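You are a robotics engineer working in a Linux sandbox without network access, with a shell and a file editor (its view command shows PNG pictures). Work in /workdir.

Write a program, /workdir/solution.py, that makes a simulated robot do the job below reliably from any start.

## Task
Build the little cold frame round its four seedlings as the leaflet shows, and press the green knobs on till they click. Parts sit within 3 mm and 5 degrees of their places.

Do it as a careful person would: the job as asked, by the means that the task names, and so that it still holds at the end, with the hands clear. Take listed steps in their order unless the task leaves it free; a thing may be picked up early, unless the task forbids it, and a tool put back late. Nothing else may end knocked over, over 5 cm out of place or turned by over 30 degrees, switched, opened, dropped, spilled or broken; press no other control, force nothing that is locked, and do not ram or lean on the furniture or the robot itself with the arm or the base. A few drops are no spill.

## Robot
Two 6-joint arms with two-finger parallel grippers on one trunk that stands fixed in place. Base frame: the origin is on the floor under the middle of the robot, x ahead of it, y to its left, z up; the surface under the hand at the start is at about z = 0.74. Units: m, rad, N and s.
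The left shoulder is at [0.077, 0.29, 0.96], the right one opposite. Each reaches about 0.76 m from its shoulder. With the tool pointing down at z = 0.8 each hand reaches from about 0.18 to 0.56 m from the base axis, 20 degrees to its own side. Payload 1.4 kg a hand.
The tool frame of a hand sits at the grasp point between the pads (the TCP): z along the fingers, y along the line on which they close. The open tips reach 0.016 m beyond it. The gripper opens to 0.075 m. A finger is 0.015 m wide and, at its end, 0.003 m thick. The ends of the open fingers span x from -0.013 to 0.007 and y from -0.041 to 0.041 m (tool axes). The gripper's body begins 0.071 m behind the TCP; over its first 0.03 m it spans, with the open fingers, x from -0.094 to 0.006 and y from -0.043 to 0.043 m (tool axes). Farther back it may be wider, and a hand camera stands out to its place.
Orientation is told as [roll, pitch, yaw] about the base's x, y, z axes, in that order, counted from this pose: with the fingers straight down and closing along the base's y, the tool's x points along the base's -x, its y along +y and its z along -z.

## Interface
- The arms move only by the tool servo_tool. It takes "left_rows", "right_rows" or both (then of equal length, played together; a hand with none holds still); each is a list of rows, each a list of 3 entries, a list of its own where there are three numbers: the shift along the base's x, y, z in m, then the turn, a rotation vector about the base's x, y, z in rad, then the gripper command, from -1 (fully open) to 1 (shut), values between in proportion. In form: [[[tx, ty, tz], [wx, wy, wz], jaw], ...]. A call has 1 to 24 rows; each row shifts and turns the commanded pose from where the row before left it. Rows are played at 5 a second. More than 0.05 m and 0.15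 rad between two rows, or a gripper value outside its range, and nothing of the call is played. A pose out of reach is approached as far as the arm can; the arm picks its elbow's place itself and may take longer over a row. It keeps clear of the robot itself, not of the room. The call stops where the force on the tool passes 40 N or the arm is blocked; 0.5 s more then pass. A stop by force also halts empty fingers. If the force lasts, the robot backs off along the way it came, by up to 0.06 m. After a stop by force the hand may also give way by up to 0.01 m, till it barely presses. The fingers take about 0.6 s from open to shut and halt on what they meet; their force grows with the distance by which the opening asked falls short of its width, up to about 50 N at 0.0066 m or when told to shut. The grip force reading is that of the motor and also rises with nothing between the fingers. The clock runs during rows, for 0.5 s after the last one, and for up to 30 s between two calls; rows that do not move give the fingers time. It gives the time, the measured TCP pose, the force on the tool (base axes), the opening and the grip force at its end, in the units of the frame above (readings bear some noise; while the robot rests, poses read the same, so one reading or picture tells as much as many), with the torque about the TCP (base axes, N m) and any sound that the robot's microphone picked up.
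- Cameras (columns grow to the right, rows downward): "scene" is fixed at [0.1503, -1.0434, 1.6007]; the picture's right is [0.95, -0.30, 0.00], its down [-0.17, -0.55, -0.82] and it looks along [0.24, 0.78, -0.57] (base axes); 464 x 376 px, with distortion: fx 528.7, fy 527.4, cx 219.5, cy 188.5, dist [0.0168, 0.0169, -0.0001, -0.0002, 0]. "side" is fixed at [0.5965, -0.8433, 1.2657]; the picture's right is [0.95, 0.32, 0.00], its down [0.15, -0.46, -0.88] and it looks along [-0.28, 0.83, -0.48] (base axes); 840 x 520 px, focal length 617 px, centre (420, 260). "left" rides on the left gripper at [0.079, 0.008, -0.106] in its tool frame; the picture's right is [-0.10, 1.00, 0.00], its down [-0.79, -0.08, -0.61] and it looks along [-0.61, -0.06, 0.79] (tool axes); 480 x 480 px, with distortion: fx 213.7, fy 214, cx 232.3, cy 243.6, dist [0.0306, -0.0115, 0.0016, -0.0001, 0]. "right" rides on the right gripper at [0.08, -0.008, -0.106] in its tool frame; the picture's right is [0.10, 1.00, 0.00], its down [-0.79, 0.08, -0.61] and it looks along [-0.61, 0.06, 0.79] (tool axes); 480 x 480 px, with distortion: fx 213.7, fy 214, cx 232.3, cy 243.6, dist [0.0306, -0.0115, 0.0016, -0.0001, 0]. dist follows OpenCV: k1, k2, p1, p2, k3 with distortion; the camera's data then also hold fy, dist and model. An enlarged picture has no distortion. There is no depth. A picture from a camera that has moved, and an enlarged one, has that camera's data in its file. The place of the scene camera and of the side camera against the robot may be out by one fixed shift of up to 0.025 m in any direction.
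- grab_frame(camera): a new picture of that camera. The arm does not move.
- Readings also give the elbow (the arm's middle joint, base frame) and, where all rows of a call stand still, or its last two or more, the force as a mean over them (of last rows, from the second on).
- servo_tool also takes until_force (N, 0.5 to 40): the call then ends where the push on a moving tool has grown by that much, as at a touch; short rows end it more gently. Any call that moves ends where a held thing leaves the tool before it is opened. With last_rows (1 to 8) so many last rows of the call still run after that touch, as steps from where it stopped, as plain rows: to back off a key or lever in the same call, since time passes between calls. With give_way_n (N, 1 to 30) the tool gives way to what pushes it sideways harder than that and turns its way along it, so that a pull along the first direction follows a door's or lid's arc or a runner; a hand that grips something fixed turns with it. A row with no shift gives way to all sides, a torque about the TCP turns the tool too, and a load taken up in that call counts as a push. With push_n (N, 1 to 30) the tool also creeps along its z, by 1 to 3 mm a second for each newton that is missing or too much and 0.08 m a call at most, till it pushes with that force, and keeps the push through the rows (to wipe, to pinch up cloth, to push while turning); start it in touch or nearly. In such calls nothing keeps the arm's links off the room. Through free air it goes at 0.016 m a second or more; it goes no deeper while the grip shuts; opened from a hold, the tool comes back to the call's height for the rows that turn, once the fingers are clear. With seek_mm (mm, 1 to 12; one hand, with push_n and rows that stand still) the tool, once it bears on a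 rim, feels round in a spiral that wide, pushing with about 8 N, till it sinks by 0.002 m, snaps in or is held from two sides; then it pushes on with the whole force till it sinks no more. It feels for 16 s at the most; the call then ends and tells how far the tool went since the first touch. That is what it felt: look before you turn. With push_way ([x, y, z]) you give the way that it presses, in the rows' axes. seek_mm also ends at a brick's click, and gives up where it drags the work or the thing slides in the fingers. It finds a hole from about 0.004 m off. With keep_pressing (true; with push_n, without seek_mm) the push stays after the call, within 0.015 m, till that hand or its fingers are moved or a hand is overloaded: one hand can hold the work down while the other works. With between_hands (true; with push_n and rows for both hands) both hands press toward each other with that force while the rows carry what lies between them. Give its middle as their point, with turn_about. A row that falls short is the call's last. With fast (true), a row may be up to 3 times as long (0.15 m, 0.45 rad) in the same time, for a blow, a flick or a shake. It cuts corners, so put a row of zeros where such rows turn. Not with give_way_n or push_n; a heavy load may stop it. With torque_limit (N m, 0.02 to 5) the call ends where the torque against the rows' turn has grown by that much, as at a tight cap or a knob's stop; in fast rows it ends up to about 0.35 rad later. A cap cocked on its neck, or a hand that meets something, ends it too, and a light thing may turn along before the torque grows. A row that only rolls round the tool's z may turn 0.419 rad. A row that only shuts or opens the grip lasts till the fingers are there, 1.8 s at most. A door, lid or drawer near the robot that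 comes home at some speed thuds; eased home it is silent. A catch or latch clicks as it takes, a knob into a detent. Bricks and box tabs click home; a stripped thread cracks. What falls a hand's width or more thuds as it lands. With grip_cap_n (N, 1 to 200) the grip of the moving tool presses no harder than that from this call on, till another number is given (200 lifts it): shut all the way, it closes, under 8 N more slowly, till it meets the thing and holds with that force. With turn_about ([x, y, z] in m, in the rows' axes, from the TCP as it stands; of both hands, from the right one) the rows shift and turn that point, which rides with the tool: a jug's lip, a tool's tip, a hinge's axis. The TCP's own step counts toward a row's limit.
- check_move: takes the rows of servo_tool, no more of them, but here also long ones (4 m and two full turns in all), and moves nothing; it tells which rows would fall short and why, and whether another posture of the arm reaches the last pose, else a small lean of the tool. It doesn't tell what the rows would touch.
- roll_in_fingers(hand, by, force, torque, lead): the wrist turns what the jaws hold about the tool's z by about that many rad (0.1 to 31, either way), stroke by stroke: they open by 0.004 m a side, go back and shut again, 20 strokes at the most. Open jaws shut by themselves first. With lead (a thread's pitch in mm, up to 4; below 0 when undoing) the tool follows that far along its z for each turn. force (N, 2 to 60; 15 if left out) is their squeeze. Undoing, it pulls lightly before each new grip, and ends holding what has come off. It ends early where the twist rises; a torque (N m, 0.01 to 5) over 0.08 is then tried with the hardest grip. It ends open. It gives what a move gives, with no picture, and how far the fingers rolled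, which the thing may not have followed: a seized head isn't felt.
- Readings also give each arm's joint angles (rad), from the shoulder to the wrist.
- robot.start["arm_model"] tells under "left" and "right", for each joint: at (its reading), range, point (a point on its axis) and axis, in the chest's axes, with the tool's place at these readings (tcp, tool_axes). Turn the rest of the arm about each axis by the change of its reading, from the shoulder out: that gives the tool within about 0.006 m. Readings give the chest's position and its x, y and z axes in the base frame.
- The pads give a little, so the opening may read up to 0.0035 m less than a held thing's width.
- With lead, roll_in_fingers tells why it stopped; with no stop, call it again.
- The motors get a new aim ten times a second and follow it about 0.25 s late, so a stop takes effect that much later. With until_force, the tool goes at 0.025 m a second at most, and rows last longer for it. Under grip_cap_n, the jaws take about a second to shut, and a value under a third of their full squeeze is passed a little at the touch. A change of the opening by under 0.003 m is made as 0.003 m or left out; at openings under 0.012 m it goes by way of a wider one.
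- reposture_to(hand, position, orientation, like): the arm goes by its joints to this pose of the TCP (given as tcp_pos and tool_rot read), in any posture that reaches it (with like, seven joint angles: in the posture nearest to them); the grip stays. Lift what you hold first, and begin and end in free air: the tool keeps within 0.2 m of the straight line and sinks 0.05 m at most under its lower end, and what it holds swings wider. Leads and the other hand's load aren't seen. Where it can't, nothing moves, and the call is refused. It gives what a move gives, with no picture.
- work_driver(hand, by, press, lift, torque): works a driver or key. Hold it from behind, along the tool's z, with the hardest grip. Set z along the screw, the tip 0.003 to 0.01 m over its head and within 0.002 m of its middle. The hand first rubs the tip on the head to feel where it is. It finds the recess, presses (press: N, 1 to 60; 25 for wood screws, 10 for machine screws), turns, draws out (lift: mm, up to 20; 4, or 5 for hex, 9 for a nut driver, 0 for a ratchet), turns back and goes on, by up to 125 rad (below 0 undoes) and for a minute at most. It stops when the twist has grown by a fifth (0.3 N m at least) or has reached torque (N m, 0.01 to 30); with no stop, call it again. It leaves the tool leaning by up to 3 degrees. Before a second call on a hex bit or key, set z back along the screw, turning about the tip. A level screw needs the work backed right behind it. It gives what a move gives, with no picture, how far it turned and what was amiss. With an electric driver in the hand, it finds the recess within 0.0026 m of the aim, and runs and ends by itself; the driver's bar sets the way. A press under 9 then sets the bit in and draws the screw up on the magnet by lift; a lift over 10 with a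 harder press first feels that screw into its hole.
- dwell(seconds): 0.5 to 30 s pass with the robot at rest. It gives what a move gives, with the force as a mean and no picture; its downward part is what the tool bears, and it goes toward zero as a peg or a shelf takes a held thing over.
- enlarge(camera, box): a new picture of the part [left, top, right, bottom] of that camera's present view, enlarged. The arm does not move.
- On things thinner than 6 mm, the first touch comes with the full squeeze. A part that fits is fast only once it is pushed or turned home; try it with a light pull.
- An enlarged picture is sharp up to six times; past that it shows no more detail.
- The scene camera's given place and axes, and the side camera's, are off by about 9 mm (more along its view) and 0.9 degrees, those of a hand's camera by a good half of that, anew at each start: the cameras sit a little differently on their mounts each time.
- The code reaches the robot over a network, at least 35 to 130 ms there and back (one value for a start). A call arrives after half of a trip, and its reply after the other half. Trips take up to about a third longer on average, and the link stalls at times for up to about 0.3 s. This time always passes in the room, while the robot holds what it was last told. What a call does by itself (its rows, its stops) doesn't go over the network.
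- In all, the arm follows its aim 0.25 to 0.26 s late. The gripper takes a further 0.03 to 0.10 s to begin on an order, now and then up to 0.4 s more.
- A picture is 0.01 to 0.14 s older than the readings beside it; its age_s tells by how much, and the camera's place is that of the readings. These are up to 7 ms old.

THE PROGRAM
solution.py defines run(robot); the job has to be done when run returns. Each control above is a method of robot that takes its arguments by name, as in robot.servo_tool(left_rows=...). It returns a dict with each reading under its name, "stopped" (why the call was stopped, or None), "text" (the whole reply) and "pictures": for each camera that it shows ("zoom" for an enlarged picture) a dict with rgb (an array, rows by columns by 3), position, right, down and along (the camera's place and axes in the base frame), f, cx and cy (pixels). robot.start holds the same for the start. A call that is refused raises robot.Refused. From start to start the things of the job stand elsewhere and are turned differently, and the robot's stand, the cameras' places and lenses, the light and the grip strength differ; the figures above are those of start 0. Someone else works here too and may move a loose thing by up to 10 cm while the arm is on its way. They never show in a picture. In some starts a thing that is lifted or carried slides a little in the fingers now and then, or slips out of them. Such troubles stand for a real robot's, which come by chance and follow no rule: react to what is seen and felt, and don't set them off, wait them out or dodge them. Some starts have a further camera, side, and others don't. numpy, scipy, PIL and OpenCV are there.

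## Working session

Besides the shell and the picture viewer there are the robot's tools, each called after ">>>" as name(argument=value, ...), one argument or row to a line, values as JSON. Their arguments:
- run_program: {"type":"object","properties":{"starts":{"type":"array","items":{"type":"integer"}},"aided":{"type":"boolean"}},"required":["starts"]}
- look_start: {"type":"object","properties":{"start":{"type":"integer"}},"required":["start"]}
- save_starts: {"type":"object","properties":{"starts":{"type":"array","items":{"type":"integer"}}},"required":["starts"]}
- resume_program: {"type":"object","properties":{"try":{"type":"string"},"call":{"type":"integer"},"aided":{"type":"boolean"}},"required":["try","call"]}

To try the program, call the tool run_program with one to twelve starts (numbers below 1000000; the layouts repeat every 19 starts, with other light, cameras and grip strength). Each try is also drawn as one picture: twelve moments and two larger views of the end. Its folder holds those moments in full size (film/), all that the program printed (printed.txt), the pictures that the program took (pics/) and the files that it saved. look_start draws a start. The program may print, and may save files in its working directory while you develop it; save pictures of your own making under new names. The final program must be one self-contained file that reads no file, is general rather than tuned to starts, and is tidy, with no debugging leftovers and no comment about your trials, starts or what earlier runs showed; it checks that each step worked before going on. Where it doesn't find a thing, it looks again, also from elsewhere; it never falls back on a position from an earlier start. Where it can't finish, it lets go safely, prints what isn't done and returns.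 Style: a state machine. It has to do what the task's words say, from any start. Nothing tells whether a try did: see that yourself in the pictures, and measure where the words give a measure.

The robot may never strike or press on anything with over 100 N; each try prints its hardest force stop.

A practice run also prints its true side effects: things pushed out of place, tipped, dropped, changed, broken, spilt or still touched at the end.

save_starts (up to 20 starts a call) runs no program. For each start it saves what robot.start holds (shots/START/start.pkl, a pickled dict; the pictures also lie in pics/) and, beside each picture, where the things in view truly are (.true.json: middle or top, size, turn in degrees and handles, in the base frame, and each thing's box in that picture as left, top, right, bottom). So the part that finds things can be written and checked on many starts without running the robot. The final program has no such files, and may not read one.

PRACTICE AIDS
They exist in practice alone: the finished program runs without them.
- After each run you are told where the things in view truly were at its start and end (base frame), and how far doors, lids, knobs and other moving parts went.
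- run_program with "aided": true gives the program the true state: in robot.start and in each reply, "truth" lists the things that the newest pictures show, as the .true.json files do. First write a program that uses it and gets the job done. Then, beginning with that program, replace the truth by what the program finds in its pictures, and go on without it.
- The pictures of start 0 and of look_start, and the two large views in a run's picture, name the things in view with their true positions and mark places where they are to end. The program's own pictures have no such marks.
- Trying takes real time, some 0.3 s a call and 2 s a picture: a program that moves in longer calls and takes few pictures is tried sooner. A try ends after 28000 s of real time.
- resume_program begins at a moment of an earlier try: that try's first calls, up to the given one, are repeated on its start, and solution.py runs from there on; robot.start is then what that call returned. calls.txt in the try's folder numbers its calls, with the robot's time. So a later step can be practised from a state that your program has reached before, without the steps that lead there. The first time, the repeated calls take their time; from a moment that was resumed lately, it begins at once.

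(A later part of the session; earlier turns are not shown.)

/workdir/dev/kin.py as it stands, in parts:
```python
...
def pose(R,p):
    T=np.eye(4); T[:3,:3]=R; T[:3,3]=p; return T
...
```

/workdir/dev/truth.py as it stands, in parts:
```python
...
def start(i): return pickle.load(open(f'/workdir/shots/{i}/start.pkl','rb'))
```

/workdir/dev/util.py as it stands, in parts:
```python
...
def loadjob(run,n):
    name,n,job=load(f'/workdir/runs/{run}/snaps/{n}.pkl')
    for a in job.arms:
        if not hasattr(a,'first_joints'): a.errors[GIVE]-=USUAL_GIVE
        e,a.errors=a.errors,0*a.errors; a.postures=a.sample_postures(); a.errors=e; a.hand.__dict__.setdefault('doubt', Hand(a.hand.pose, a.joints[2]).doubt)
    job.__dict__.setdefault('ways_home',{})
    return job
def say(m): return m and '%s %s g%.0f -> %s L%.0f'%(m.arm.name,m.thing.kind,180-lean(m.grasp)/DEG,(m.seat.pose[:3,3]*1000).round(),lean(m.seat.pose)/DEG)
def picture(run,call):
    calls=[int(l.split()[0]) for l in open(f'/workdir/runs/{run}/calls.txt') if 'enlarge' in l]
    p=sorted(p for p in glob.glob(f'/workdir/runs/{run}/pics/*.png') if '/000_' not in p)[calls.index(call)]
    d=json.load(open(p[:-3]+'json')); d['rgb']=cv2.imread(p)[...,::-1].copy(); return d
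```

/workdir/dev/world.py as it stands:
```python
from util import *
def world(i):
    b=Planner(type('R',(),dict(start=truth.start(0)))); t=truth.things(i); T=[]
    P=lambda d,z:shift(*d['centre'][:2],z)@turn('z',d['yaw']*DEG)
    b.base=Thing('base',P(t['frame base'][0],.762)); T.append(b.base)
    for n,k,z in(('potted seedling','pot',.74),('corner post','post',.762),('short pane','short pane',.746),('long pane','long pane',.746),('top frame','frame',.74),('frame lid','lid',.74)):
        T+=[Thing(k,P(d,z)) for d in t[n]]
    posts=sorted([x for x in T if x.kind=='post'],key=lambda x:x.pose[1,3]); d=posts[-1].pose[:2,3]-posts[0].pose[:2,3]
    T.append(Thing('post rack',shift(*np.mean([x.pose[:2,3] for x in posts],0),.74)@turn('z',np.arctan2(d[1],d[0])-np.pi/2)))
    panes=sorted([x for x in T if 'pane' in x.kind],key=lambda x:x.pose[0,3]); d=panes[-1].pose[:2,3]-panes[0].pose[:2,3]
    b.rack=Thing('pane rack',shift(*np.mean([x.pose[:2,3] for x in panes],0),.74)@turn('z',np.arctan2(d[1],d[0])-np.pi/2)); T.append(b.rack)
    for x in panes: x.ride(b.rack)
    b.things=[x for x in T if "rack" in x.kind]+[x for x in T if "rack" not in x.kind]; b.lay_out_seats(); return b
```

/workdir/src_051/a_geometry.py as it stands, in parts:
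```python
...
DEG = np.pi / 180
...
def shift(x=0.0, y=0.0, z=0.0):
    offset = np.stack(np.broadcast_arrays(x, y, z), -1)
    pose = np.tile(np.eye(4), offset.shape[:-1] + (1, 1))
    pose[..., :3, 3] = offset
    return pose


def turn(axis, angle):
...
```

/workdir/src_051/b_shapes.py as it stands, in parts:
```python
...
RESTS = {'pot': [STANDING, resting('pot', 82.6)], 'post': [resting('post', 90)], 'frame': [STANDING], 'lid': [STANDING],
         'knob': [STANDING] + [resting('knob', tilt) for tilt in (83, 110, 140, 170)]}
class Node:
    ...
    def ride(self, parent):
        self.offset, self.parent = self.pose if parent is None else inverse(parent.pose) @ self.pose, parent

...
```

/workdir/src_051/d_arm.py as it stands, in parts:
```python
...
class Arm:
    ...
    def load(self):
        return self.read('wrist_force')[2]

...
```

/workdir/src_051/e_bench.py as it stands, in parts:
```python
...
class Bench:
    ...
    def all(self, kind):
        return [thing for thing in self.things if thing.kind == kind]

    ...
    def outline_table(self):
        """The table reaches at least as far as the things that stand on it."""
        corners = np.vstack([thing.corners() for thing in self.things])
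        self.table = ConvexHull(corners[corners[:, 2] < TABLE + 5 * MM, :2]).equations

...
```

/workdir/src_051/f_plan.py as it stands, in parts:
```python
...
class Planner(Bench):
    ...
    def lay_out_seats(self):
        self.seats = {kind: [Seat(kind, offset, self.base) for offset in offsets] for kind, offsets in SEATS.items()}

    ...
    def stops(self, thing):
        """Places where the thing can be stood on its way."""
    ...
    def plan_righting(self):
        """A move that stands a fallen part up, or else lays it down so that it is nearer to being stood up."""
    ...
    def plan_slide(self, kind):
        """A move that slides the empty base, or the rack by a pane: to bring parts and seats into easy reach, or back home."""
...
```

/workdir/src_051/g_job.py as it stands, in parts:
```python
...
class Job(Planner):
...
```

```bash
cd /workdir/src; cat a_geometry.py b_shapes.py
```

```text
import collections
import itertools

import cv2
import numpy as np
from scipy.optimize import least_squares
from scipy.sparse.csgraph import dijkstra
from scipy.spatial import ConvexHull
from scipy.spatial.transform import Rotation

# ----------------------------------------------------------------------------
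# Poses: 4 x 4 matrices, single or stacked. Lengths are in metres.
# ----------------------------------------------------------------------------

MM = 0.001
DEG = np.pi / 180
TABLE = 0.74


def shift(x=0.0, y=0.0, z=0.0):
    offset = np.stack(np.broadcast_arrays(x, y, z), -1)
    pose = np.tile(np.eye(4), offset.shape[:-1] + (1, 1))
    pose[..., :3, 3] = offset
    return pose


def turn(axis, angle):
    i, j = {'x': (1, 2), 'y': (2, 0), 'z': (0, 1)}[axis]
    pose = np.tile(np.eye(4), np.shape(angle) + (1, 1))
    pose[..., i, i] = pose[..., j, j] = np.cos(angle)
    pose[..., j, i] = np.sin(angle)
    pose[..., i, j] = -np.sin(angle)
    return pose


def twist(step):
    """The pose that six numbers give: a shift and a rotation vector."""
    step = np.array(step, float)
    pose = shift(step[..., 0], step[..., 1], step[..., 2])
    pose[..., :3, :3] = Rotation.from_rotvec(step[..., 3:]).as_matrix()
    return pose


def untwist(pose):
    return np.concatenate([pose[..., :3, 3], Rotation.from_matrix(pose[..., :3, :3]).as_rotvec()], -1)


def inverse(pose):
    return np.linalg.inv(pose)


def carry(pose, points):
    return points @ np.swapaxes(pose[..., :3, :3], -1, -2) + pose[..., None, :3, 3]


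def step_between(start, end):
    """Shift and rotation vector, both in the world's axes, from one pose to another."""
    step = untwist(end @ inverse(start))
    step[..., :3] = end[..., :3, 3] - start[..., :3, 3]
    return step


def stepped(pose, step):
    moved = twist(step)
    moved[..., :3, :3] = moved[..., :3, :3] @ pose[..., :3, :3]
    moved[..., :3, 3] += pose[..., :3, 3]
    return moved


def norm(vectors):
    return np.linalg.norm(vectors, axis=-1)


def unit(vectors):
    return vectors / (norm(vectors)[..., None] + 1e-12)


def heading(pose):
    return np.arctan2(pose[..., 1, 0], pose[..., 0, 0])


def lean(pose):
    return np.arccos(np.clip(pose[..., 2, 2], -1, 1))


def upright(pose, height):
    return shift(pose[0, 3], pose[1, 3], height) @ turn('z', heading(pose))


def grid(*axes):
    return np.array(list(itertools.product(*axes)), float)
from a_geometry import *

# ----------------------------------------------------------------------------
# Shapes. They are written down in millimetres.
# ----------------------------------------------------------------------------

ANY, PINE, PALE, GREEN, BLACK = (0, 0, 0), (1, 1, 0), (0, 0, 1), (-1, 0, 0), (-1, -1, -1)


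def block(x, y, z):
    """Corners of a box; each argument is a half size or a range."""
    return grid(*[(-a, a) if np.isscalar(a) else a for a in (x, y, z)])


def ring(radius, z, x=0.0, y=0.0, count=12):
    angle = np.arange(count) * 2 * np.pi / count
    return np.stack([x + radius * np.cos(angle), y + radius * np.sin(angle), z + 0 * angle], 1)


def drum(*profile, x=0.0, count=12):
    return np.vstack([ring(radius, z, x, count=count) for z, radius in profile])


def oblong(half_x, half_y, z, x=0.0, y=0.0):
    return np.array([(x + a * half_x, y + b * half_y, z) for a, b in ((-1, -1), (1, -1), (1, 1), (-1, 1))])


def line(start, end, tint=ANY, spacing=4.0):
    """Edge samples: place, direction, and the colour that grows toward the left of the edge."""
    start, end = np.array(start, float), np.array(end, float)
    length = norm(end - start)
    count = max(1, round(length / spacing))
    along = 0.5 + ((np.arange(count) + 0.5) / count - 0.5) * max(0.0, 1 - 1 / length)
    places = (start + along[:, None] * (end - start)) * MM
    return np.hstack([places, np.tile(np.r_[unit(end - start), tint], (count, 1))])


def outline(corners, tint=ANY, spacing=4.0):
    return np.vstack([line(a, b, tint, spacing) for a, b in zip(corners, np.roll(corners, -1, 0))])


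def circle(radius, z, x=0.0, y=0.0, tint=ANY, count=24):
    along = np.cross((0, 0, 1), ring(1, 0, count=count))
    return np.hstack([ring(radius, z, x, y, count) * MM, along, np.tile(tint, (count, 1))])


def uprights(corners, height, spacing=4.0):
    return np.vstack([line(corner, corner + np.array([0, 0, height]), ANY, spacing) for corner in corners])


def skin(corners, spacing):
    """Points spread over the surface of a convex solid."""
    points = []
    for triangle in corners[ConvexHull(corners).simplices]:
        count = int(norm(triangle - np.roll(triangle, 1, 0)).max() / spacing * 1.5) + 1
        shares = grid(range(count + 1), range(count + 1))
        shares = shares[shares.sum(1) <= count] / count
        points.append(triangle[0] + shares @ (triangle[1:] - triangle[0]))
    points = np.vstack([corners] + points)
    kept = np.unique(np.round(points / spacing), axis=0, return_index=True)[1]
    return points[np.union1d(kept, np.arange(len(corners)))]


class Shape:
    """Convex solids for collisions and shadows, edges for fitting, colour marks for searching.

    cones: (z0, r0, z1, r1) and heads: (profile, tint), both round the z axis, give edges that depend on the eye.
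    marks: (colour map, weight, points); symmetry: the turn that leaves the look unchanged, 0 for any.
    """

    def __init__(self, solids, edges=(), cones=(), heads=(), marks=(), symmetry=np.pi, spacing=10.0):
        self.solids = [np.array(corners, float) * MM for corners in solids]
        faces = [np.unique(ConvexHull(corners).equations.round(6), axis=0) for corners in self.solids]
        self.planes = np.stack([np.resize(f, (max(map(len, faces)), 4)) for f in faces])
        self.skin = np.vstack([skin(corners, spacing * MM) for corners in self.solids])
        self.centre = (self.skin.min(0) + self.skin.max(0)) / 2
        self.radius = norm(self.skin - self.centre).max()
        self.edges = np.vstack([np.zeros((0, 9)), *edges])
        self.cones = np.array(cones) * MM
        self.heads = [(drum(*profile, count=36), tint) for profile, tint in heads]
        self.marks = [(name, weight, np.array(points, float) * MM) for name, weight, points in marks]
        self.symmetry, self.opaque = symmetry, self

    def edges_from(self, eye):
        edges = [self.edges]
        for z0, r0, z1, r1 in self.cones:
            share, side = grid(np.linspace(0.1, 0.9, max(3, int((z1 - z0) / 0.0025))), (-1, 1)).T
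            z, radius, slope = z0 + share * (z1 - z0), r0 + share * (r1 - r0), (r0 - r1) / (z1 - z0)
            cosine = (radius + slope * (z - eye[2])) / (norm(eye[:2]) + 1e-6)
            angle = np.arctan2(eye[1], eye[0]) + side * np.arccos(cosine.clip(-1, 1))
            places = np.stack([radius * np.cos(angle), radius * np.sin(angle), z], 1)
            along = unit(np.cross(np.stack([np.cos(angle), np.sin(angle), slope + 0 * z], 1), places - eye))
            edges.append(np.hstack([places, along, 0 * along])[abs(cosine) < 0.95])
        for points, tint in self.heads:
            rays = points * MM - eye
            forward = unit(rays.mean(0))
            across = unit(np.cross(forward, (0.01, 0.02, 1)))
            rim = points[ConvexHull(rays @ np.c_[np.cross(forward, across), across] / (rays @ forward)[:, None]).vertices]
            edges.append(outline(rim, tint, 1.8))
        return np.vstack(edges)

    def distance(self, points):
        """Distance of points in the shape's frame from it; too small off the corners, below 0 inside."""
        return (self.planes[..., :3] @ points.T + self.planes[..., 3:]).max(1).min(0)

    def hides(self, points, eye, margin):
        """Which points the shape, grown by the margin, hides from the eye."""
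        normals, offsets = self.planes[..., :3], self.planes[..., 3] - margin
        height = np.einsum('nk,spk->nsp', points, normals) + offsets
        rate = normals @ eye + offsets - height
        crossing = -height / np.where(rate == 0, 1e-12, rate)
        enter = np.where(rate < 0, crossing, 0).max(-1).clip(0, None)
        leave = np.where(rate >= 0, crossing, 1).min(-1).clip(None, 1)
        return (enter < leave).any(-1)


CORNERS = [(95, 65), (-95, 65), (-95, -65), (95, -65)]
WELLS = [(42, 30), (-42, 30), (-42, -30), (42, -30)]
POST_HOLES = [-84, -28, 28, 84]
PANE_SLOTS = [-60, -20, 20, 60]
BOARD, POST_HEIGHT, PEG_TOP, TENON, FRAME_HEIGHT, PANE_HEIGHT = 22.0, 92.0, 119.0, 15.0, 16.0, 91.0
WELL_DEPTH, SLOT_FLOOR, SLOT_TOP, LEDGE = 10.0, 6.0, 24.0, 10.3


def border(half_x, half_y, z):
    return outline(oblong(half_x, half_y, z), spacing=25)[:, :3] / MM


def base_shape():
    """The origin is in the middle of the top face."""
    edges = [outline(oblong(115, 85, 0), PINE)]
    edges += [outline(oblong(7.3, 7.3, 0, x, y)[::-1], PINE, 2.5) for x, y in CORNERS]
    edges += [circle(19.4, 0, x, y) for x, y in WELLS]
    marks = [('pine', 1, border(105, 75, 0)), ('pine', -1, border(130, 100, 0))]
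    return Shape([block(115, 85, (-BOARD, 0))], edges, marks=marks, spacing=15)


def pot_shape():
    edges = [circle(23, 46, count=36), circle(20.9, 46, count=36), circle(17, 0, count=36)]
    marks = [('leaf', 1, ring(4, 62, count=4)), ('dark', 0.5, ring(12, 41, count=6)), ('dark', 0.3, ring(8, 14, count=4))]
    solids = [drum((0, 17), (46, 23)), drum((52, 3), (62, 17), (72, 10))]
    return Shape(solids, edges, cones=[(0, 17, 46, 23)], marks=marks, symmetry=0, spacing=8)


def post_shape():
    """The origin is at the shoulder; the grooves face +x and +y."""
    section = np.array([(-11, -11), (11, -11), (11, -2.65), (6, -2.65), (6, 2.65), (11, 2.65), (11, 11),
                        (2.65, 11), (2.65, 6), (-2.65, 6), (-2.65, 11), (-11, 11)])
    foot = np.c_[section, np.zeros(12)]
    edges = [outline(foot + (0, 0, POST_HEIGHT), ANY, 2), uprights(foot[[0, 1, 2, 5, 6, 7, 10, 11]], POST_HEIGHT, 6)]
    edges += [line(foot[k], foot[(k + 1) % 12], ANY, 2) for k in (0, 1, 5, 6, 10, 11)]
    edges += [outline(oblong(7, 7, 2 - TENON), ANY, 2), uprights(oblong(7, 7, 2 - TENON), TENON - 2, 2)]
    solids = [block(11, 11, (0, POST_HEIGHT)), block(7, 7, (2 - TENON, 0)),
              drum((POST_HEIGHT, 4), (PEG_TOP - 2, 4), (PEG_TOP, 2))]
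    marks = [('pale', 1, grid([-6], [0], range(8, 92, 15))), ('pale', -0.6, grid([0], (-28, 28), range(8, 92, 25))),
             ('pale', -0.3, grid([0], [0], (-18, 112)))]
    return Shape(solids, edges, [(POST_HEIGHT, 4, PEG_TOP - 2, 4)], marks=marks, symmetry=2 * np.pi, spacing=7)


def pane_shape(length):
    """The origin is in the middle of the lower edge, which runs along x. Only the two strips and the ribs are opaque."""
    strips, ribs = [(3, 9), (83, 89)], np.linspace(-1, 1, round(length / 10)) * (length / 2 - 3)
    edges = [uprights(oblong(0.35, 1.7, 10, x), 72, 18) for x in ribs]
    for low, high in strips:
        for z in (low, high):
            corners = oblong(length / 2, 2.1, z)
            edges += [line(corners[k], corners[(k + 1) % 4], ANY, 1.2 if k % 2 else 6) for k in range(4)]
        edges.append(uprights(oblong(length / 2, 2.1, low), high - low, 2))
    shape = Shape([block(length / 2, 2.1, (0, PANE_HEIGHT))], edges, spacing=8)
    shape.opaque = Shape([block(length / 2, 2.1, strip) for strip in strips]
                         + [block((x - 0.35, x + 0.35), 1.7, (9, 83)) for x in ribs])
    return shape


def frame_shape():
    edges = [outline(oblong(110, 80, FRAME_HEIGHT), PALE), outline(oblong(110, 80, 0), ANY, 6), uprights(oblong(110, 80, 0), FRAME_HEIGHT, 2)]
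    edges += [circle(4.6, FRAME_HEIGHT, x, y, BLACK, 12) for x, y in CORNERS]
    edges += [outline(oblong(36.5, 52, FRAME_HEIGHT, x)) for x in (-44.5, 44.5)]
    rails = [(110, (-80, -52)), (110, (52, 80)), ((-110, -81), 52), ((81, 110), 52), (8, 52)]
    solids = [block(x, y, (0, FRAME_HEIGHT)) for x, y in rails]
    solids += [block(x, y, (0, 10.3)) for x, y in [(81, (-52, -47)), (81, (47, 52)), ((-81, -76), 47), ((76, 81), 47), (13, 47)]]
    marks = [('pale', 1, np.vstack([border(100, 70, 16), grid([0], (-30, 0, 30), [16])])),
             ('pale', -0.5, border(126, 96, 8)), ('pale', -0.5, grid((-45, 45), (-20, 0, 20), [5]))]
    return Shape(solids, edges, marks=marks, spacing=12)


def knob_shape():
    head = [(9, 9), (12, 10.4), (16, 11), (20.3, 10), (24, 6.4), (25, 0.5)]
    marks = [('knob', 1, np.vstack([ring(4, 16, count=4), [(0, 0, 8)]])), ('knob', -1, ring(24, 14, count=8))]
    return Shape([drum((0, 9), (9, 9)), drum(*head)], [circle(9, 0, count=36)], [(0, 9, 9, 9)], [(head, GREEN)], marks, symmetry=0, spacing=6)


def lid_shape():
    head = [(17.3, 5), (18.5, 8), (20.5, 9.8), (26.5, 10), (29.5, 8.5), (31.5, 4)]
    edges = [outline(oblong(35.5, 51, 4), ANY, 4), outline(oblong(29.2, 44.7, 4), ANY, 4), circle(4.7, 4)]
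    marks = [('pale', 1, border(31, 46.5, 4)), ('pale', -0.7, border(44, 60, 2)), ('pale', -0.3, [(0, 0, 26)])]
    solids = [block(35.5, 51, (0, 4)), drum((4, 4.7), (17.3, 4.7)), drum(*head)]
    return Shape(solids, edges, [(4, 4.7, 16.3, 4.7)], [(head, ANY)], marks)


def post_rack_shape():
    """The posts stand in a row along y."""
    edges = [outline(oblong(28, 110, BOARD)), outline(oblong(28, 110, 0), BLACK)]
    marks = [('pale', 1, grid([0], POST_HOLES, (45, 75, 105))), ('dark', 0.7, border(21, 103, BOARD)),
             ('pale', -0.3, grid([0], (-120, -56, 0, 56, 120), [105]))]
    return Shape([block(28, 110, (0, BOARD))], edges, marks=marks, spacing=15)


def pane_rack_shape():
    """The slots run along x; the long panes stand toward +y."""
    edges = [outline(oblong(55, 75, SLOT_TOP)), outline(oblong(55, 75, 0), BLACK), uprights(oblong(55, 75, 0), SLOT_TOP)]
    edges += [line((-55, y + side, SLOT_TOP), (55, y + side, SLOT_TOP), ANY, 8) for y in PANE_SLOTS for side in (-2.65, 2.65)]
    panes = np.vstack([grid(np.linspace(-1, 1, 4) * (80 if y > 0 else 50), [y], (30, 90)) for y in PANE_SLOTS])
    marks = [('pale', 1, panes), ('pale', -0.7, np.vstack([border(105, 85, 90), grid((-80, 80), [-55], (30, 90))])),
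             ('dark', 0.3, border(50, 70, 12))]
    return Shape([block(55, 75, (0, SLOT_TOP))], edges, marks=marks, symmetry=2 * np.pi, spacing=15)


def leaflet_shape():
    """The origin is in the middle of the lower edge; the sheet leans back toward +x."""
    def on_sheet(points):
        return carry(turn('y', -60 * DEG), np.array(points, float))

    sheet = on_sheet(oblong(148, 208, 0, x=148))
    marks = [('pale', 1, on_sheet(grid((20, 60, 130), (-195, -100, 0, 100, 195), [0]))),
             ('pale', -0.5, grid((-25, -10), (-180, -90, 0, 90, 180), [0])),
             ('pale', -0.3, on_sheet(grid((10, 30), (-235, 235), [0])))]
    return Shape([np.vstack([sheet, oblong(90, 208, 0, x=90)])], [outline(sheet, ANY, 10)], marks=marks,
                 symmetry=2 * np.pi, spacing=60)


SHAPES = {'base': base_shape(), 'pot': pot_shape(), 'post': post_shape(), 'long pane': pane_shape(177),
          'short pane': pane_shape(117), 'frame': frame_shape(), 'knob': knob_shape(), 'lid': lid_shape(),
          'post rack': post_rack_shape(), 'pane rack': pane_rack_shape(), 'leaflet': leaflet_shape()}


def resting(kind, tilt):
    """The part leaning by so many degrees, with its middle over the origin and its lowest point at height 0."""
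    pose, shape = turn('y', tilt * DEG), SHAPES[kind]
    return shift(*-carry(pose, shape.centre[None])[0, :2], -carry(pose, shape.skin)[:, 2].min()) @ pose


# The ways in which a kind of part can rest on the table. A knob stays on any side of its round head.
STANDING, LEANING = np.eye(4), 8 * DEG
RESTS = {'pot': [STANDING, resting('pot', 82.6)], 'post': [resting('post', 90)], 'frame': [STANDING], 'lid': [STANDING],
         'knob': [STANDING] + [resting('knob', tilt) for tilt in (83, 110, 140, 170)]}


class Node:
    """Has a pose, and may ride on a parent node at an offset."""

    def __init__(self, offset, parent=None):
        self.offset, self.parent = offset, parent

    @property
    def pose(self):
        return self.offset if self.parent is None else self.parent.pose @ self.offset

    def ride(self, parent):
        self.offset, self.parent = self.pose if parent is None else inverse(parent.pose) @ self.pose, parent

    def rides_on(self, node):
        return self is node or (self.parent is not None and self.parent.rides_on(node))


class Thing(Node):
    def __init__(self, kind, offset, parent=None, shape=None):
        super().__init__(offset, parent)
        self.kind, self.shape = kind, shape or SHAPES[kind]

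    def middle(self):
        return carry(self.pose, self.shape.centre[None])[0]

    def mark(self):
        """The middle of its first colour mark."""
        return carry(self.pose, self.shape.marks[0][2]).mean(0)

    def leans(self):
        return lean(self.pose) > LEANING

    def corners(self):
        return carry(self.pose, np.vstack(self.shape.solids))

    def hides(self, points, eye):
        inward = inverse(self.pose)
        return self.shape.opaque.hides(carry(inward, points), carry(inward, eye[None])[0], 0.5 * MM)


def clearance(movers, things, table=True, enough=0.04):
    """For each of the movers' stacked poses the least distance from the table and the things, exact up to enough."""
    least, boxes = enough, [(thing, thing.corners().min(0) - enough, thing.corners().max(0) + enough) for thing in things]
    for mover in movers:
        poses = mover.pose.reshape(-1, 4, 4)
        points = poses[:, :3, :3] @ mover.shape.skin.T + poses[:, :3, 3:]
        lows, highs = points.min(2), points.max(2)
        least = np.minimum(least, lows[:, 2] - TABLE * table)
        for thing, low, high in boxes:
            close = np.flatnonzero(((highs > low) & (lows < high)).all(1))
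            if len(close):
                rows, columns = np.nonzero(((points[close] > low[:, None]) & (points[close] < high[:, None])).all(1))
                inside = carry(inverse(thing.pose), points[close[rows], :, columns])
                np.minimum.at(least, close[rows], thing.shape.distance(inside))
    return least
```

```bash
cd /workdir/dev; . ./env.sh; mkdir -p old; mv a1.py a2.py c?.py cal.pkl cv.py e?.py exp_stiff.py h?.py k?.py kin.py m?.py m_*.py p?.py pfit.py probe*.py q?.py r?.py s?.py src_ctx2 t_*.py trk0.py v1.py world.py x_*.py old/ 2>/dev/null; mv old/ed.py .; rm -rf old __pycache__; ls
cat > tq.sh <<'E'
#!/bin/bash
bash /workdir/dev/tr.sh "$@" | grep -vE "^[0-9]+ [lr] [0-9]+ rows u1[02] .*g [0-9.]+ $"
E
cat > pv.py <<'E'
from util import *
cells=[cv2.resize(picture(sys.argv[1],int(c))['rgb'],(480,480))[...,::-1] for c in sys.argv[2:]]
cols=4 if len(cells)>4 else 2
while len(cells)%cols: cells.append(cells[0]*0)
out=np.vstack([np.hstack(cells[i:i+cols]) for i in range(0,len(cells),cols)])
cv2.imwrite('/workdir/view/a.png',out)
E
cat > mem.py <<'E'
from util import *
import resource
resource.setrlimit(resource.RLIMIT_AS,(3300<<20,)*2)
peak=lambda:resource.getrusage(resource.RUSAGE_SELF).ru_maxrss>>10
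run='026_start23'
fs=sorted(int(os.path.basename(p)[:-4]) for p in glob.glob(f'/workdir/runs/{run}/snaps/*.pkl'))
n=next(n for n in fs if load(f'/workdir/runs/{run}/snaps/{n}.pkl')[0]=='grasp')
j=loadjob(run,n); fresh=Job(type('R',(),dict(start=truth.start(0))))
for k,v in vars(fresh).items(): j.__dict__.setdefault(k,v)
j.lay_out_seats(); j.outline_table(); print('loaded',peak())
t0=time.time(); m=j.plan_slide('pot'); print('slide',peak(),time.time()-t0)
j.base.offset=shift(.461,-.047,.762)@turn('z',170*DEG)
p=min(j.all('pot'),key=lambda t:t.pose[0,3]); p.offset=shift(.462,.004,.762)@turn('z',-111*DEG)@RESTS['pot'][1]; p.ride(j.base)
t0=time.time(); print(say(j.plan_righting()),peak(),time.time()-t0, len(j.stops(p)))
E
python mem.py
```

```text
a3.py
build.py
ed.py
env.sh
fv.py
mont.py
suffix.py
tr.sh
truth.py
util.py
loaded 153
slide 308 4.199139833450317
right pot g35 -> [ 330. -180.  740.] L0 2355 6.055566310882568 28
```

```bash
cd /workdir/src; cat c_vision.py
```

```text
from b_shapes import *

# ----------------------------------------------------------------------------
# Vision: a colour search finds things, an edge fit measures them.
# ----------------------------------------------------------------------------

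WORK_AREA = (0.18, 0.84), (-0.6, 0.68)
CELL = 4 * MM
GREENS = ('pot', 'knob')


def camera_pose(picture):
    pose = shift(*picture['position'])
    pose[:3, :3] = Rotation.from_matrix(np.transpose([picture[k] for k in ('right', 'down', 'along')])).as_matrix()
    return pose


def project(picture, pose, points):
    """Pixels and depths of points in the world, for a camera at the pose."""
    seen = carry(inverse(pose), points)
    depth = np.maximum(seen[..., 2], 0.005)
    return seen[..., :2] / depth[..., None] * picture['f'] + (picture['cx'], picture['cy']), depth


def lookup(image, pixels):
    flat = pixels.reshape(len(pixels), -1, 2).astype(np.float32)
    values = cv2.remap(image, flat, None, cv2.INTER_LINEAR, borderMode=cv2.BORDER_REPLICATE)
    return values.reshape(pixels.shape[:-1] + image.shape[2:])


def ramp(values, low, high):
    return np.clip((values - low) / (high - low), 0, 1)


class View(Node):
    """A picture, its camera's pose, and the part of it that the robot's solids (screens) leave clear."""

    def __init__(self, picture, mount, hand=None, screens=(), table_colour=None):
        super().__init__(mount, hand)
        self.picture, self.table_colour = picture, table_colour
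        self.rgb = picture['rgb'].astype(np.float32)
        self.maps = None
        self.clear = np.zeros(self.rgb.shape[:2], np.float32)
        self.clear[3:-3, 3:-3] = 1
        for corners in screens:
            self.blank(self.clear, corners)
        self.clear = cv2.erode(self.clear, np.ones((5, 5), np.uint8))

    def project(self, points):
        return project(self.picture, self.pose, points)

    def blank(self, image, corners):
        pixels, depth = self.project(corners)
        if depth.max() > 0.02:
            cv2.fillConvexPoly(image, cv2.convexHull(pixels.astype(np.int32)), 0)

    def colours(self):
        """Warmth, greenness and brightness."""
        red, green, blue = np.moveaxis(np.log(cv2.GaussianBlur(self.rgb, (0, 0), 0.9) + 6), 2, 0)
        return np.dstack([red - blue, green - (red + blue) / 2, (red + green + blue) / 3])

    def measure_table(self):
        pixels = self.project(grid(np.arange(0.25, 0.7, 0.01), np.arange(-0.45, 0.5, 0.01), [TABLE]))[0]
        colours = lookup(self.colours(), pixels)[lookup(self.clear, pixels) > 0.5]
        wood = colours[colours[:, 0] > np.percentile(colours[:, 0], 70) - 0.15]
        self.table_colour = np.median(wood, 0)

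    def colour_map(self, name):
        if self.maps is None:
            warm, green, light = np.moveaxis(self.colours() - self.table_colour.astype(np.float32), 2, 0)
            cold, plant = ramp(warm, -0.1, -0.3), ramp(green, 0.13, 0.25)
            yellow = ramp(green + 0.08 * light.clip(0, None), 0.02, 0.055)
            self.maps = {'pale': cold * (1 - plant) * ramp(light, -0.8, -0.4), 'dark': ramp(light, -0.25, -0.6),
                         'pine': yellow * ramp(warm, -0.3, -0.12) * ramp(light, -0.4, -0.1) * (1 - plant),
                         'knob': plant * ramp(warm, -0.2, -0.4), 'leaf': plant * ramp(warm, -0.4, -0.2)}
        return self.maps[name]


def search(shape, views, level=TABLE, count=4, rest=STANDING):
    """Poses of rest at which the shape's colour marks match the views, the best first, with their scores."""
    marks = [(name, weight, carry(rest, points).round(3)) for name, weight, points in shape.marks]
    pad = int(max(norm(points[:, :2]).max() for _, _, points in marks) / CELL) + 2
    xs, ys = [np.arange(low - pad * CELL, high + pad * CELL, CELL) for low, high in WORK_AREA]
    plane = np.dstack([*np.meshgrid(xs, ys, indexing='ij'), np.zeros((len(xs), len(ys)))])
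    layers = {}
    for name, z in {(name, z) for name, _, points in marks for z in points[:, 2]}:
        total, weight = 0.0, 1e-3
        for view in views:
            pixels, depth = view.project(plane + (0, 0, level + z))
            trust = lookup(view.clear, pixels) * (0.4 / np.maximum(depth, 0.2)).astype(np.float32)
            total, weight = total + trust * lookup(view.colour_map(name), pixels), weight + trust
        layers[name, z] = total / weight
    yaws = np.arange(0, (shape.symmetry or DEG) if rest is STANDING else 2 * np.pi, 6 * DEG)
    scores = np.zeros((len(yaws), len(xs) - 2 * pad, len(ys) - 2 * pad), np.float32)
    for score, yaw in zip(scores, yaws):
        for name, weight, points in marks:
            for (i, j), z in zip(np.round(carry(turn('z', yaw), points)[:, :2] / CELL).astype(int) + pad, points[:, 2]):
                score += layers[name, z][i:i + score.shape[0], j:j + score.shape[1]] * (weight / len(points))
    scores /= sum(weight for _, weight, _ in marks if weight > 0)
    found, apart = [], int(min(shape.radius, 0.04) / CELL) + 1
    for _ in range(count):
        k, i, j = np.unravel_index(scores.argmax(), scores.shape)
        found.append((shift(xs[i + pad], ys[j + pad], level) @ turn('z', yaws[k]) @ rest, float(scores[k, i, j])))
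        scores[:, max(i - apart, 0):i + apart, max(j - apart, 0):j + apart] = -1
    return found


class Spots:
    """Small patches of a kind's first colour in several views, without those that known things explain."""

    SIZE, LEAST = block(0.018, 0.018, 0.014), 0.3

    def __init__(self, kind, views, known=()):
        self.views, self.maps = views, []
        for view in views:
            image = view.colour_map(SHAPES[kind].marks[0][0])
            sharp, soft = [cv2.GaussianBlur(image, (0, 0), size * view.picture['f']) for size in (0.018, 0.06)]
            self.maps.append((sharp - soft).clip(0, None) * view.clear)
        for thing in known:
            if thing.kind in (*GREENS, 'leaflet'):
                self.erase(thing.mark() + self.SIZE if thing.kind in GREENS else thing.corners())

    def erase(self, corners):
        for view, image in zip(self.views, self.maps):
            view.blank(image, corners)

    def votes(self, points):
        return sum(lookup(image, view.project(points)[0]) for view, image in zip(self.views, self.maps))

    def take_best(self, ranges=(*WORK_AREA, (TABLE + 0.01, TABLE + 0.18))):
        """The place on which the views agree best, and their votes for it. Its patches don't count again."""
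        places = np.stack(np.meshgrid(*[np.arange(low, high, 5 * MM) for low, high in ranges]), -1)
        votes = self.votes(places)
        best = places.reshape(-1, 3)[votes.argmax()]
        self.erase(best + self.SIZE)
        return best, votes.max()


def spread(x=0.0, y=0.0, z=0.0, roll=0.0, pitch=0.0, yaw=0.0, about=None):
    """How far a pose may be off (mm and degrees), along and about the axes of a frame in the thing."""
    sizes = np.array([x * MM, y * MM, z * MM, roll * DEG, pitch * DEG, yaw * DEG])
    axes, pivot = (np.eye(3), np.zeros(3)) if about is None else (about[:3, :3], about[:3, 3])
    columns = np.block([[axes, np.cross(pivot, axes.T).T], [np.zeros((3, 3)), axes]])
    return (columns * sizes)[:, sizes > 0]


def edges_toward(thing, eye):
    """The thing's edge samples that it doesn't hide from the eye itself."""
    eye = carry(inverse(thing.pose), eye[None])[0]
    edges = thing.shape.edges_from(eye)
    return edges[~thing.shape.opaque.hides(edges[:, :3], eye, -0.25 * MM)]


def visible_edges(thing, view, others):
    """The thing's edge samples that nothing hides in the view."""
    eye = view.pose[:3, 3]
    edges = edges_toward(thing, eye)
    places = carry(thing.pose, edges[:, :3])
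    shown = lookup(view.clear, view.project(places)[0]) > 0.5
    rays = unit(places - eye)
    for other in others:
        centre = other.middle() - eye
        near = shown & (norm(np.cross(rays, centre)) < other.shape.radius + 0.002)
        if other is not thing and near.any():
            shown[near] = ~other.hides(places[near] - 0.002 * rays[near], eye)
    return edges[shown]


class Probe:
    """The edges that a view shows across a thing's edge samples, and how a change of pose moves the samples."""

    def __init__(self, thing, view, edges):
        local = inverse(view.pose) @ thing.pose
        points, along = carry(local, edges[:, :3]), edges[:, 3:6] @ local[:3, :3].T
        depth, focal = np.maximum(points[:, 2:], 0.005), view.picture['f']
        flat = points[:, :2] / depth
        self.tangent = unit(along[:, :2] - flat * along[:, 2:])
        self.normal = self.tangent[:, ::-1] * (1, -1)
        self.pixels = flat * focal + (view.picture['cx'], view.picture['cy'])
        self.pull = np.hstack([self.normal, -(self.normal * flat).sum(1, keepdims=True)]) * focal / depth
        self.thing, self.view, self.points, self.tints = thing, view, points, edges[:, 6:]

    def jacobian(self, node):
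        local = inverse(node.pose) @ self.view.pose
        pull = self.pull @ local[:3, :3].T * (self.thing.rides_on(node) - self.view.rides_on(node))
        return np.hstack([pull, np.cross(carry(local, self.points), pull)])

    def scan(self, half):
        """Offsets (pixels) of the edges within half a width, and their strengths from 0 to 1."""
        offsets = np.arange(-half - 1, half + 1.01, 0.5)
        across = self.pixels[:, None] + offsets[:, None] * self.normal[:, None]
        profile = sum(lookup(self.view.rgb, across + k * self.tangent[:, None]) for k in (-1.5, -0.5, 0.5, 1.5)) / 4
        slope = profile[:, 2:] - profile[:, :-2]
        size = norm(slope) * (np.einsum('nkc,nc->nk', slope, self.tints) >= 0)
        size = cv2.GaussianBlur(size, (5, 1), 1.0)
        before, middle, after = size[:, :-2], size[:, 1:-1], size[:, 2:]
        peak = (middle > before) & (middle >= after)
        exact = offsets[2:-2] + peak * 0.25 * (before - after) / np.minimum(before - 2 * middle + after, -1e-6)
        contrast = middle / (profile[:, 2:-2].mean(2) + 40)
        return exact, peak * ramp(contrast, 0.015, 0.1)


def attract(jacobian, trust, offsets, strengths, start, steps, widths):
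    """Draws each of the trial steps toward the nearest edges. Gives the best one, and how well each sample lies on an edge."""
    rows, middle = np.arange(len(jacobian)), (offsets.shape[1] - 1) / 2
    pairs = (jacobian[:, :, None] * jacobian[:, None]).reshape(len(rows), -1)
    for width in widths:
        bell = np.exp(-0.5 * (np.arange(-int(6 * width), int(6 * width) + 1) / (2 * width)) ** 2)[None]
        pull, aim = [cv2.filter2D(table, -1, bell, borderType=cv2.BORDER_CONSTANT)
                     for table in (strengths.astype(float), strengths * offsets)]
        for _ in range(3):
            bins = np.round(2 * steps @ jacobian.T + middle).astype(int).clip(0, offsets.shape[1] - 1)
            support = pull[rows, bins].clip(1e-6, None)
            weights = support / (support + 0.3) * trust / (0.35 * width) ** 2
            normal = (weights @ pairs).reshape(len(steps), len(start), -1) + np.eye(len(start))
            slope = (weights * aim[rows, bins] / support) @ jacobian - start
            steps = np.linalg.solve(normal, slope[..., None])[..., 0]
    best = (support.clip(0, 1) @ trust - 0.08 * norm(steps + start) ** 2).argmax()
    return steps[best], support[best].clip(0, 1)


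def fit(freedoms, things, views, others=()):
    """Moves nodes within their freedoms till the things' edges match the views. Gives each thing's matching share."""
    owners = np.repeat(range(len(freedoms)), [freedom.shape[1] for freedom in freedoms.values()])
    amounts, random = np.zeros(len(owners)), np.random.default_rng(0)
    for boldness, count in ((1.0, 100), (0.2, 20), (0.0, 1)):
        seen = [(thing, view, visible_edges(thing, view, others)) for thing in things for view in views]
        probes = [Probe(*sighting) for sighting in seen if len(sighting[2]) >= 8]
        if not probes:
            return np.zeros(len(things))
        jacobian = np.block([[probe.jacobian(node) @ freedom for node, freedom in freedoms.items()] for probe in probes])
        sizes = np.array([len(probe.pixels) for probe in probes])
        doubt = min(boldness * np.percentile(norm(jacobian), 80), 25.0)
        offsets, strengths = [np.vstack(part) for part in zip(*[probe.scan(int(2.5 * doubt) + 4) for probe in probes])]
        trust, step = np.repeat(20 / np.maximum(sizes, 60), sizes), 0 * amounts
        widths = np.geomspace(max(doubt / 4, 1.0), 1.0 if boldness else 0.7, 3)
        for owner in range(len(freedoms) if boldness else 1):
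            steps = np.where(owners == owner, random.normal(0, 1.1 * boldness, (count, len(owners))), step)
            steps[0] = step
            step, support = attract(jacobian, trust, offsets, strengths, amounts, steps, widths)
        for owner, (node, freedom) in enumerate(freedoms.items()):
            node.offset = node.offset @ twist(freedom @ step[owners == owner])
        amounts += step
    sampled = np.repeat([things.index(probe.thing) for probe in probes], sizes)
    return np.bincount(sampled, support, len(things)) / np.bincount(sampled, None, len(things)).clip(40, None)


def best_fit(node, starts, freedoms, things, views, others, handicap=0.0):
    """Fits with the node at each of the offsets and keeps the best match. The first start has the handicap for it."""
    known, trials = {other: other.offset for other in [node, *freedoms]}, []
    for start in starts:
        for other, offset in {**known, node: start}.items():
            other.offset = offset
        shares = fit(freedoms, things, views, others)
        moved = shares[[thing.rides_on(node) for thing in things]]
        trials.append((moved[0] + moved[1:].max(initial=0) - handicap * bool(trials), shares, [other.offset for other in known]))
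    _, shares, offsets = max(trials, key=lambda trial: trial[0])
    for other, offset in zip(known, offsets):
        other.offset = offset
    return shares


def groove_signs(post, view, others):
    """For each side of the post: above 0 where the view shows a dark groove, below 0 where it shows none."""
    signs, eye = np.zeros(4), view.pose[:3, 3]
    for side, (spots, axis) in itertools.product(range(4), ((grid([11], [0], range(15, 90, 10)), 0),
                                                             (grid((8, 9, 10), [0], [POST_HEIGHT]), 2))):
        pose = post.pose @ turn('z', side * 90 * DEG)
        points = carry(pose, np.vstack([spots + (0, y, 0) for y in (0, -7, 7)]) * MM)
        rays, pixels = unit(eye - points), view.project(points)[0]
        shown = (rays @ pose[:3, axis] > 0.3) & (lookup(view.clear, pixels) > 0.5)
        for other in others:
            shown &= ~other.hides(points + 0.003 * rays, eye)
        shown = shown.reshape(3, -1).all(0)
        middle, *flanks = np.log(lookup(view.rgb, pixels).sum(1) + 10).reshape(3, -1)
        if shown.sum() > 1:
            signs[side] += np.clip(np.median((np.min(flanks, 0) - middle)[shown]) / 0.3 - 1, -1, 1)
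    return signs
```

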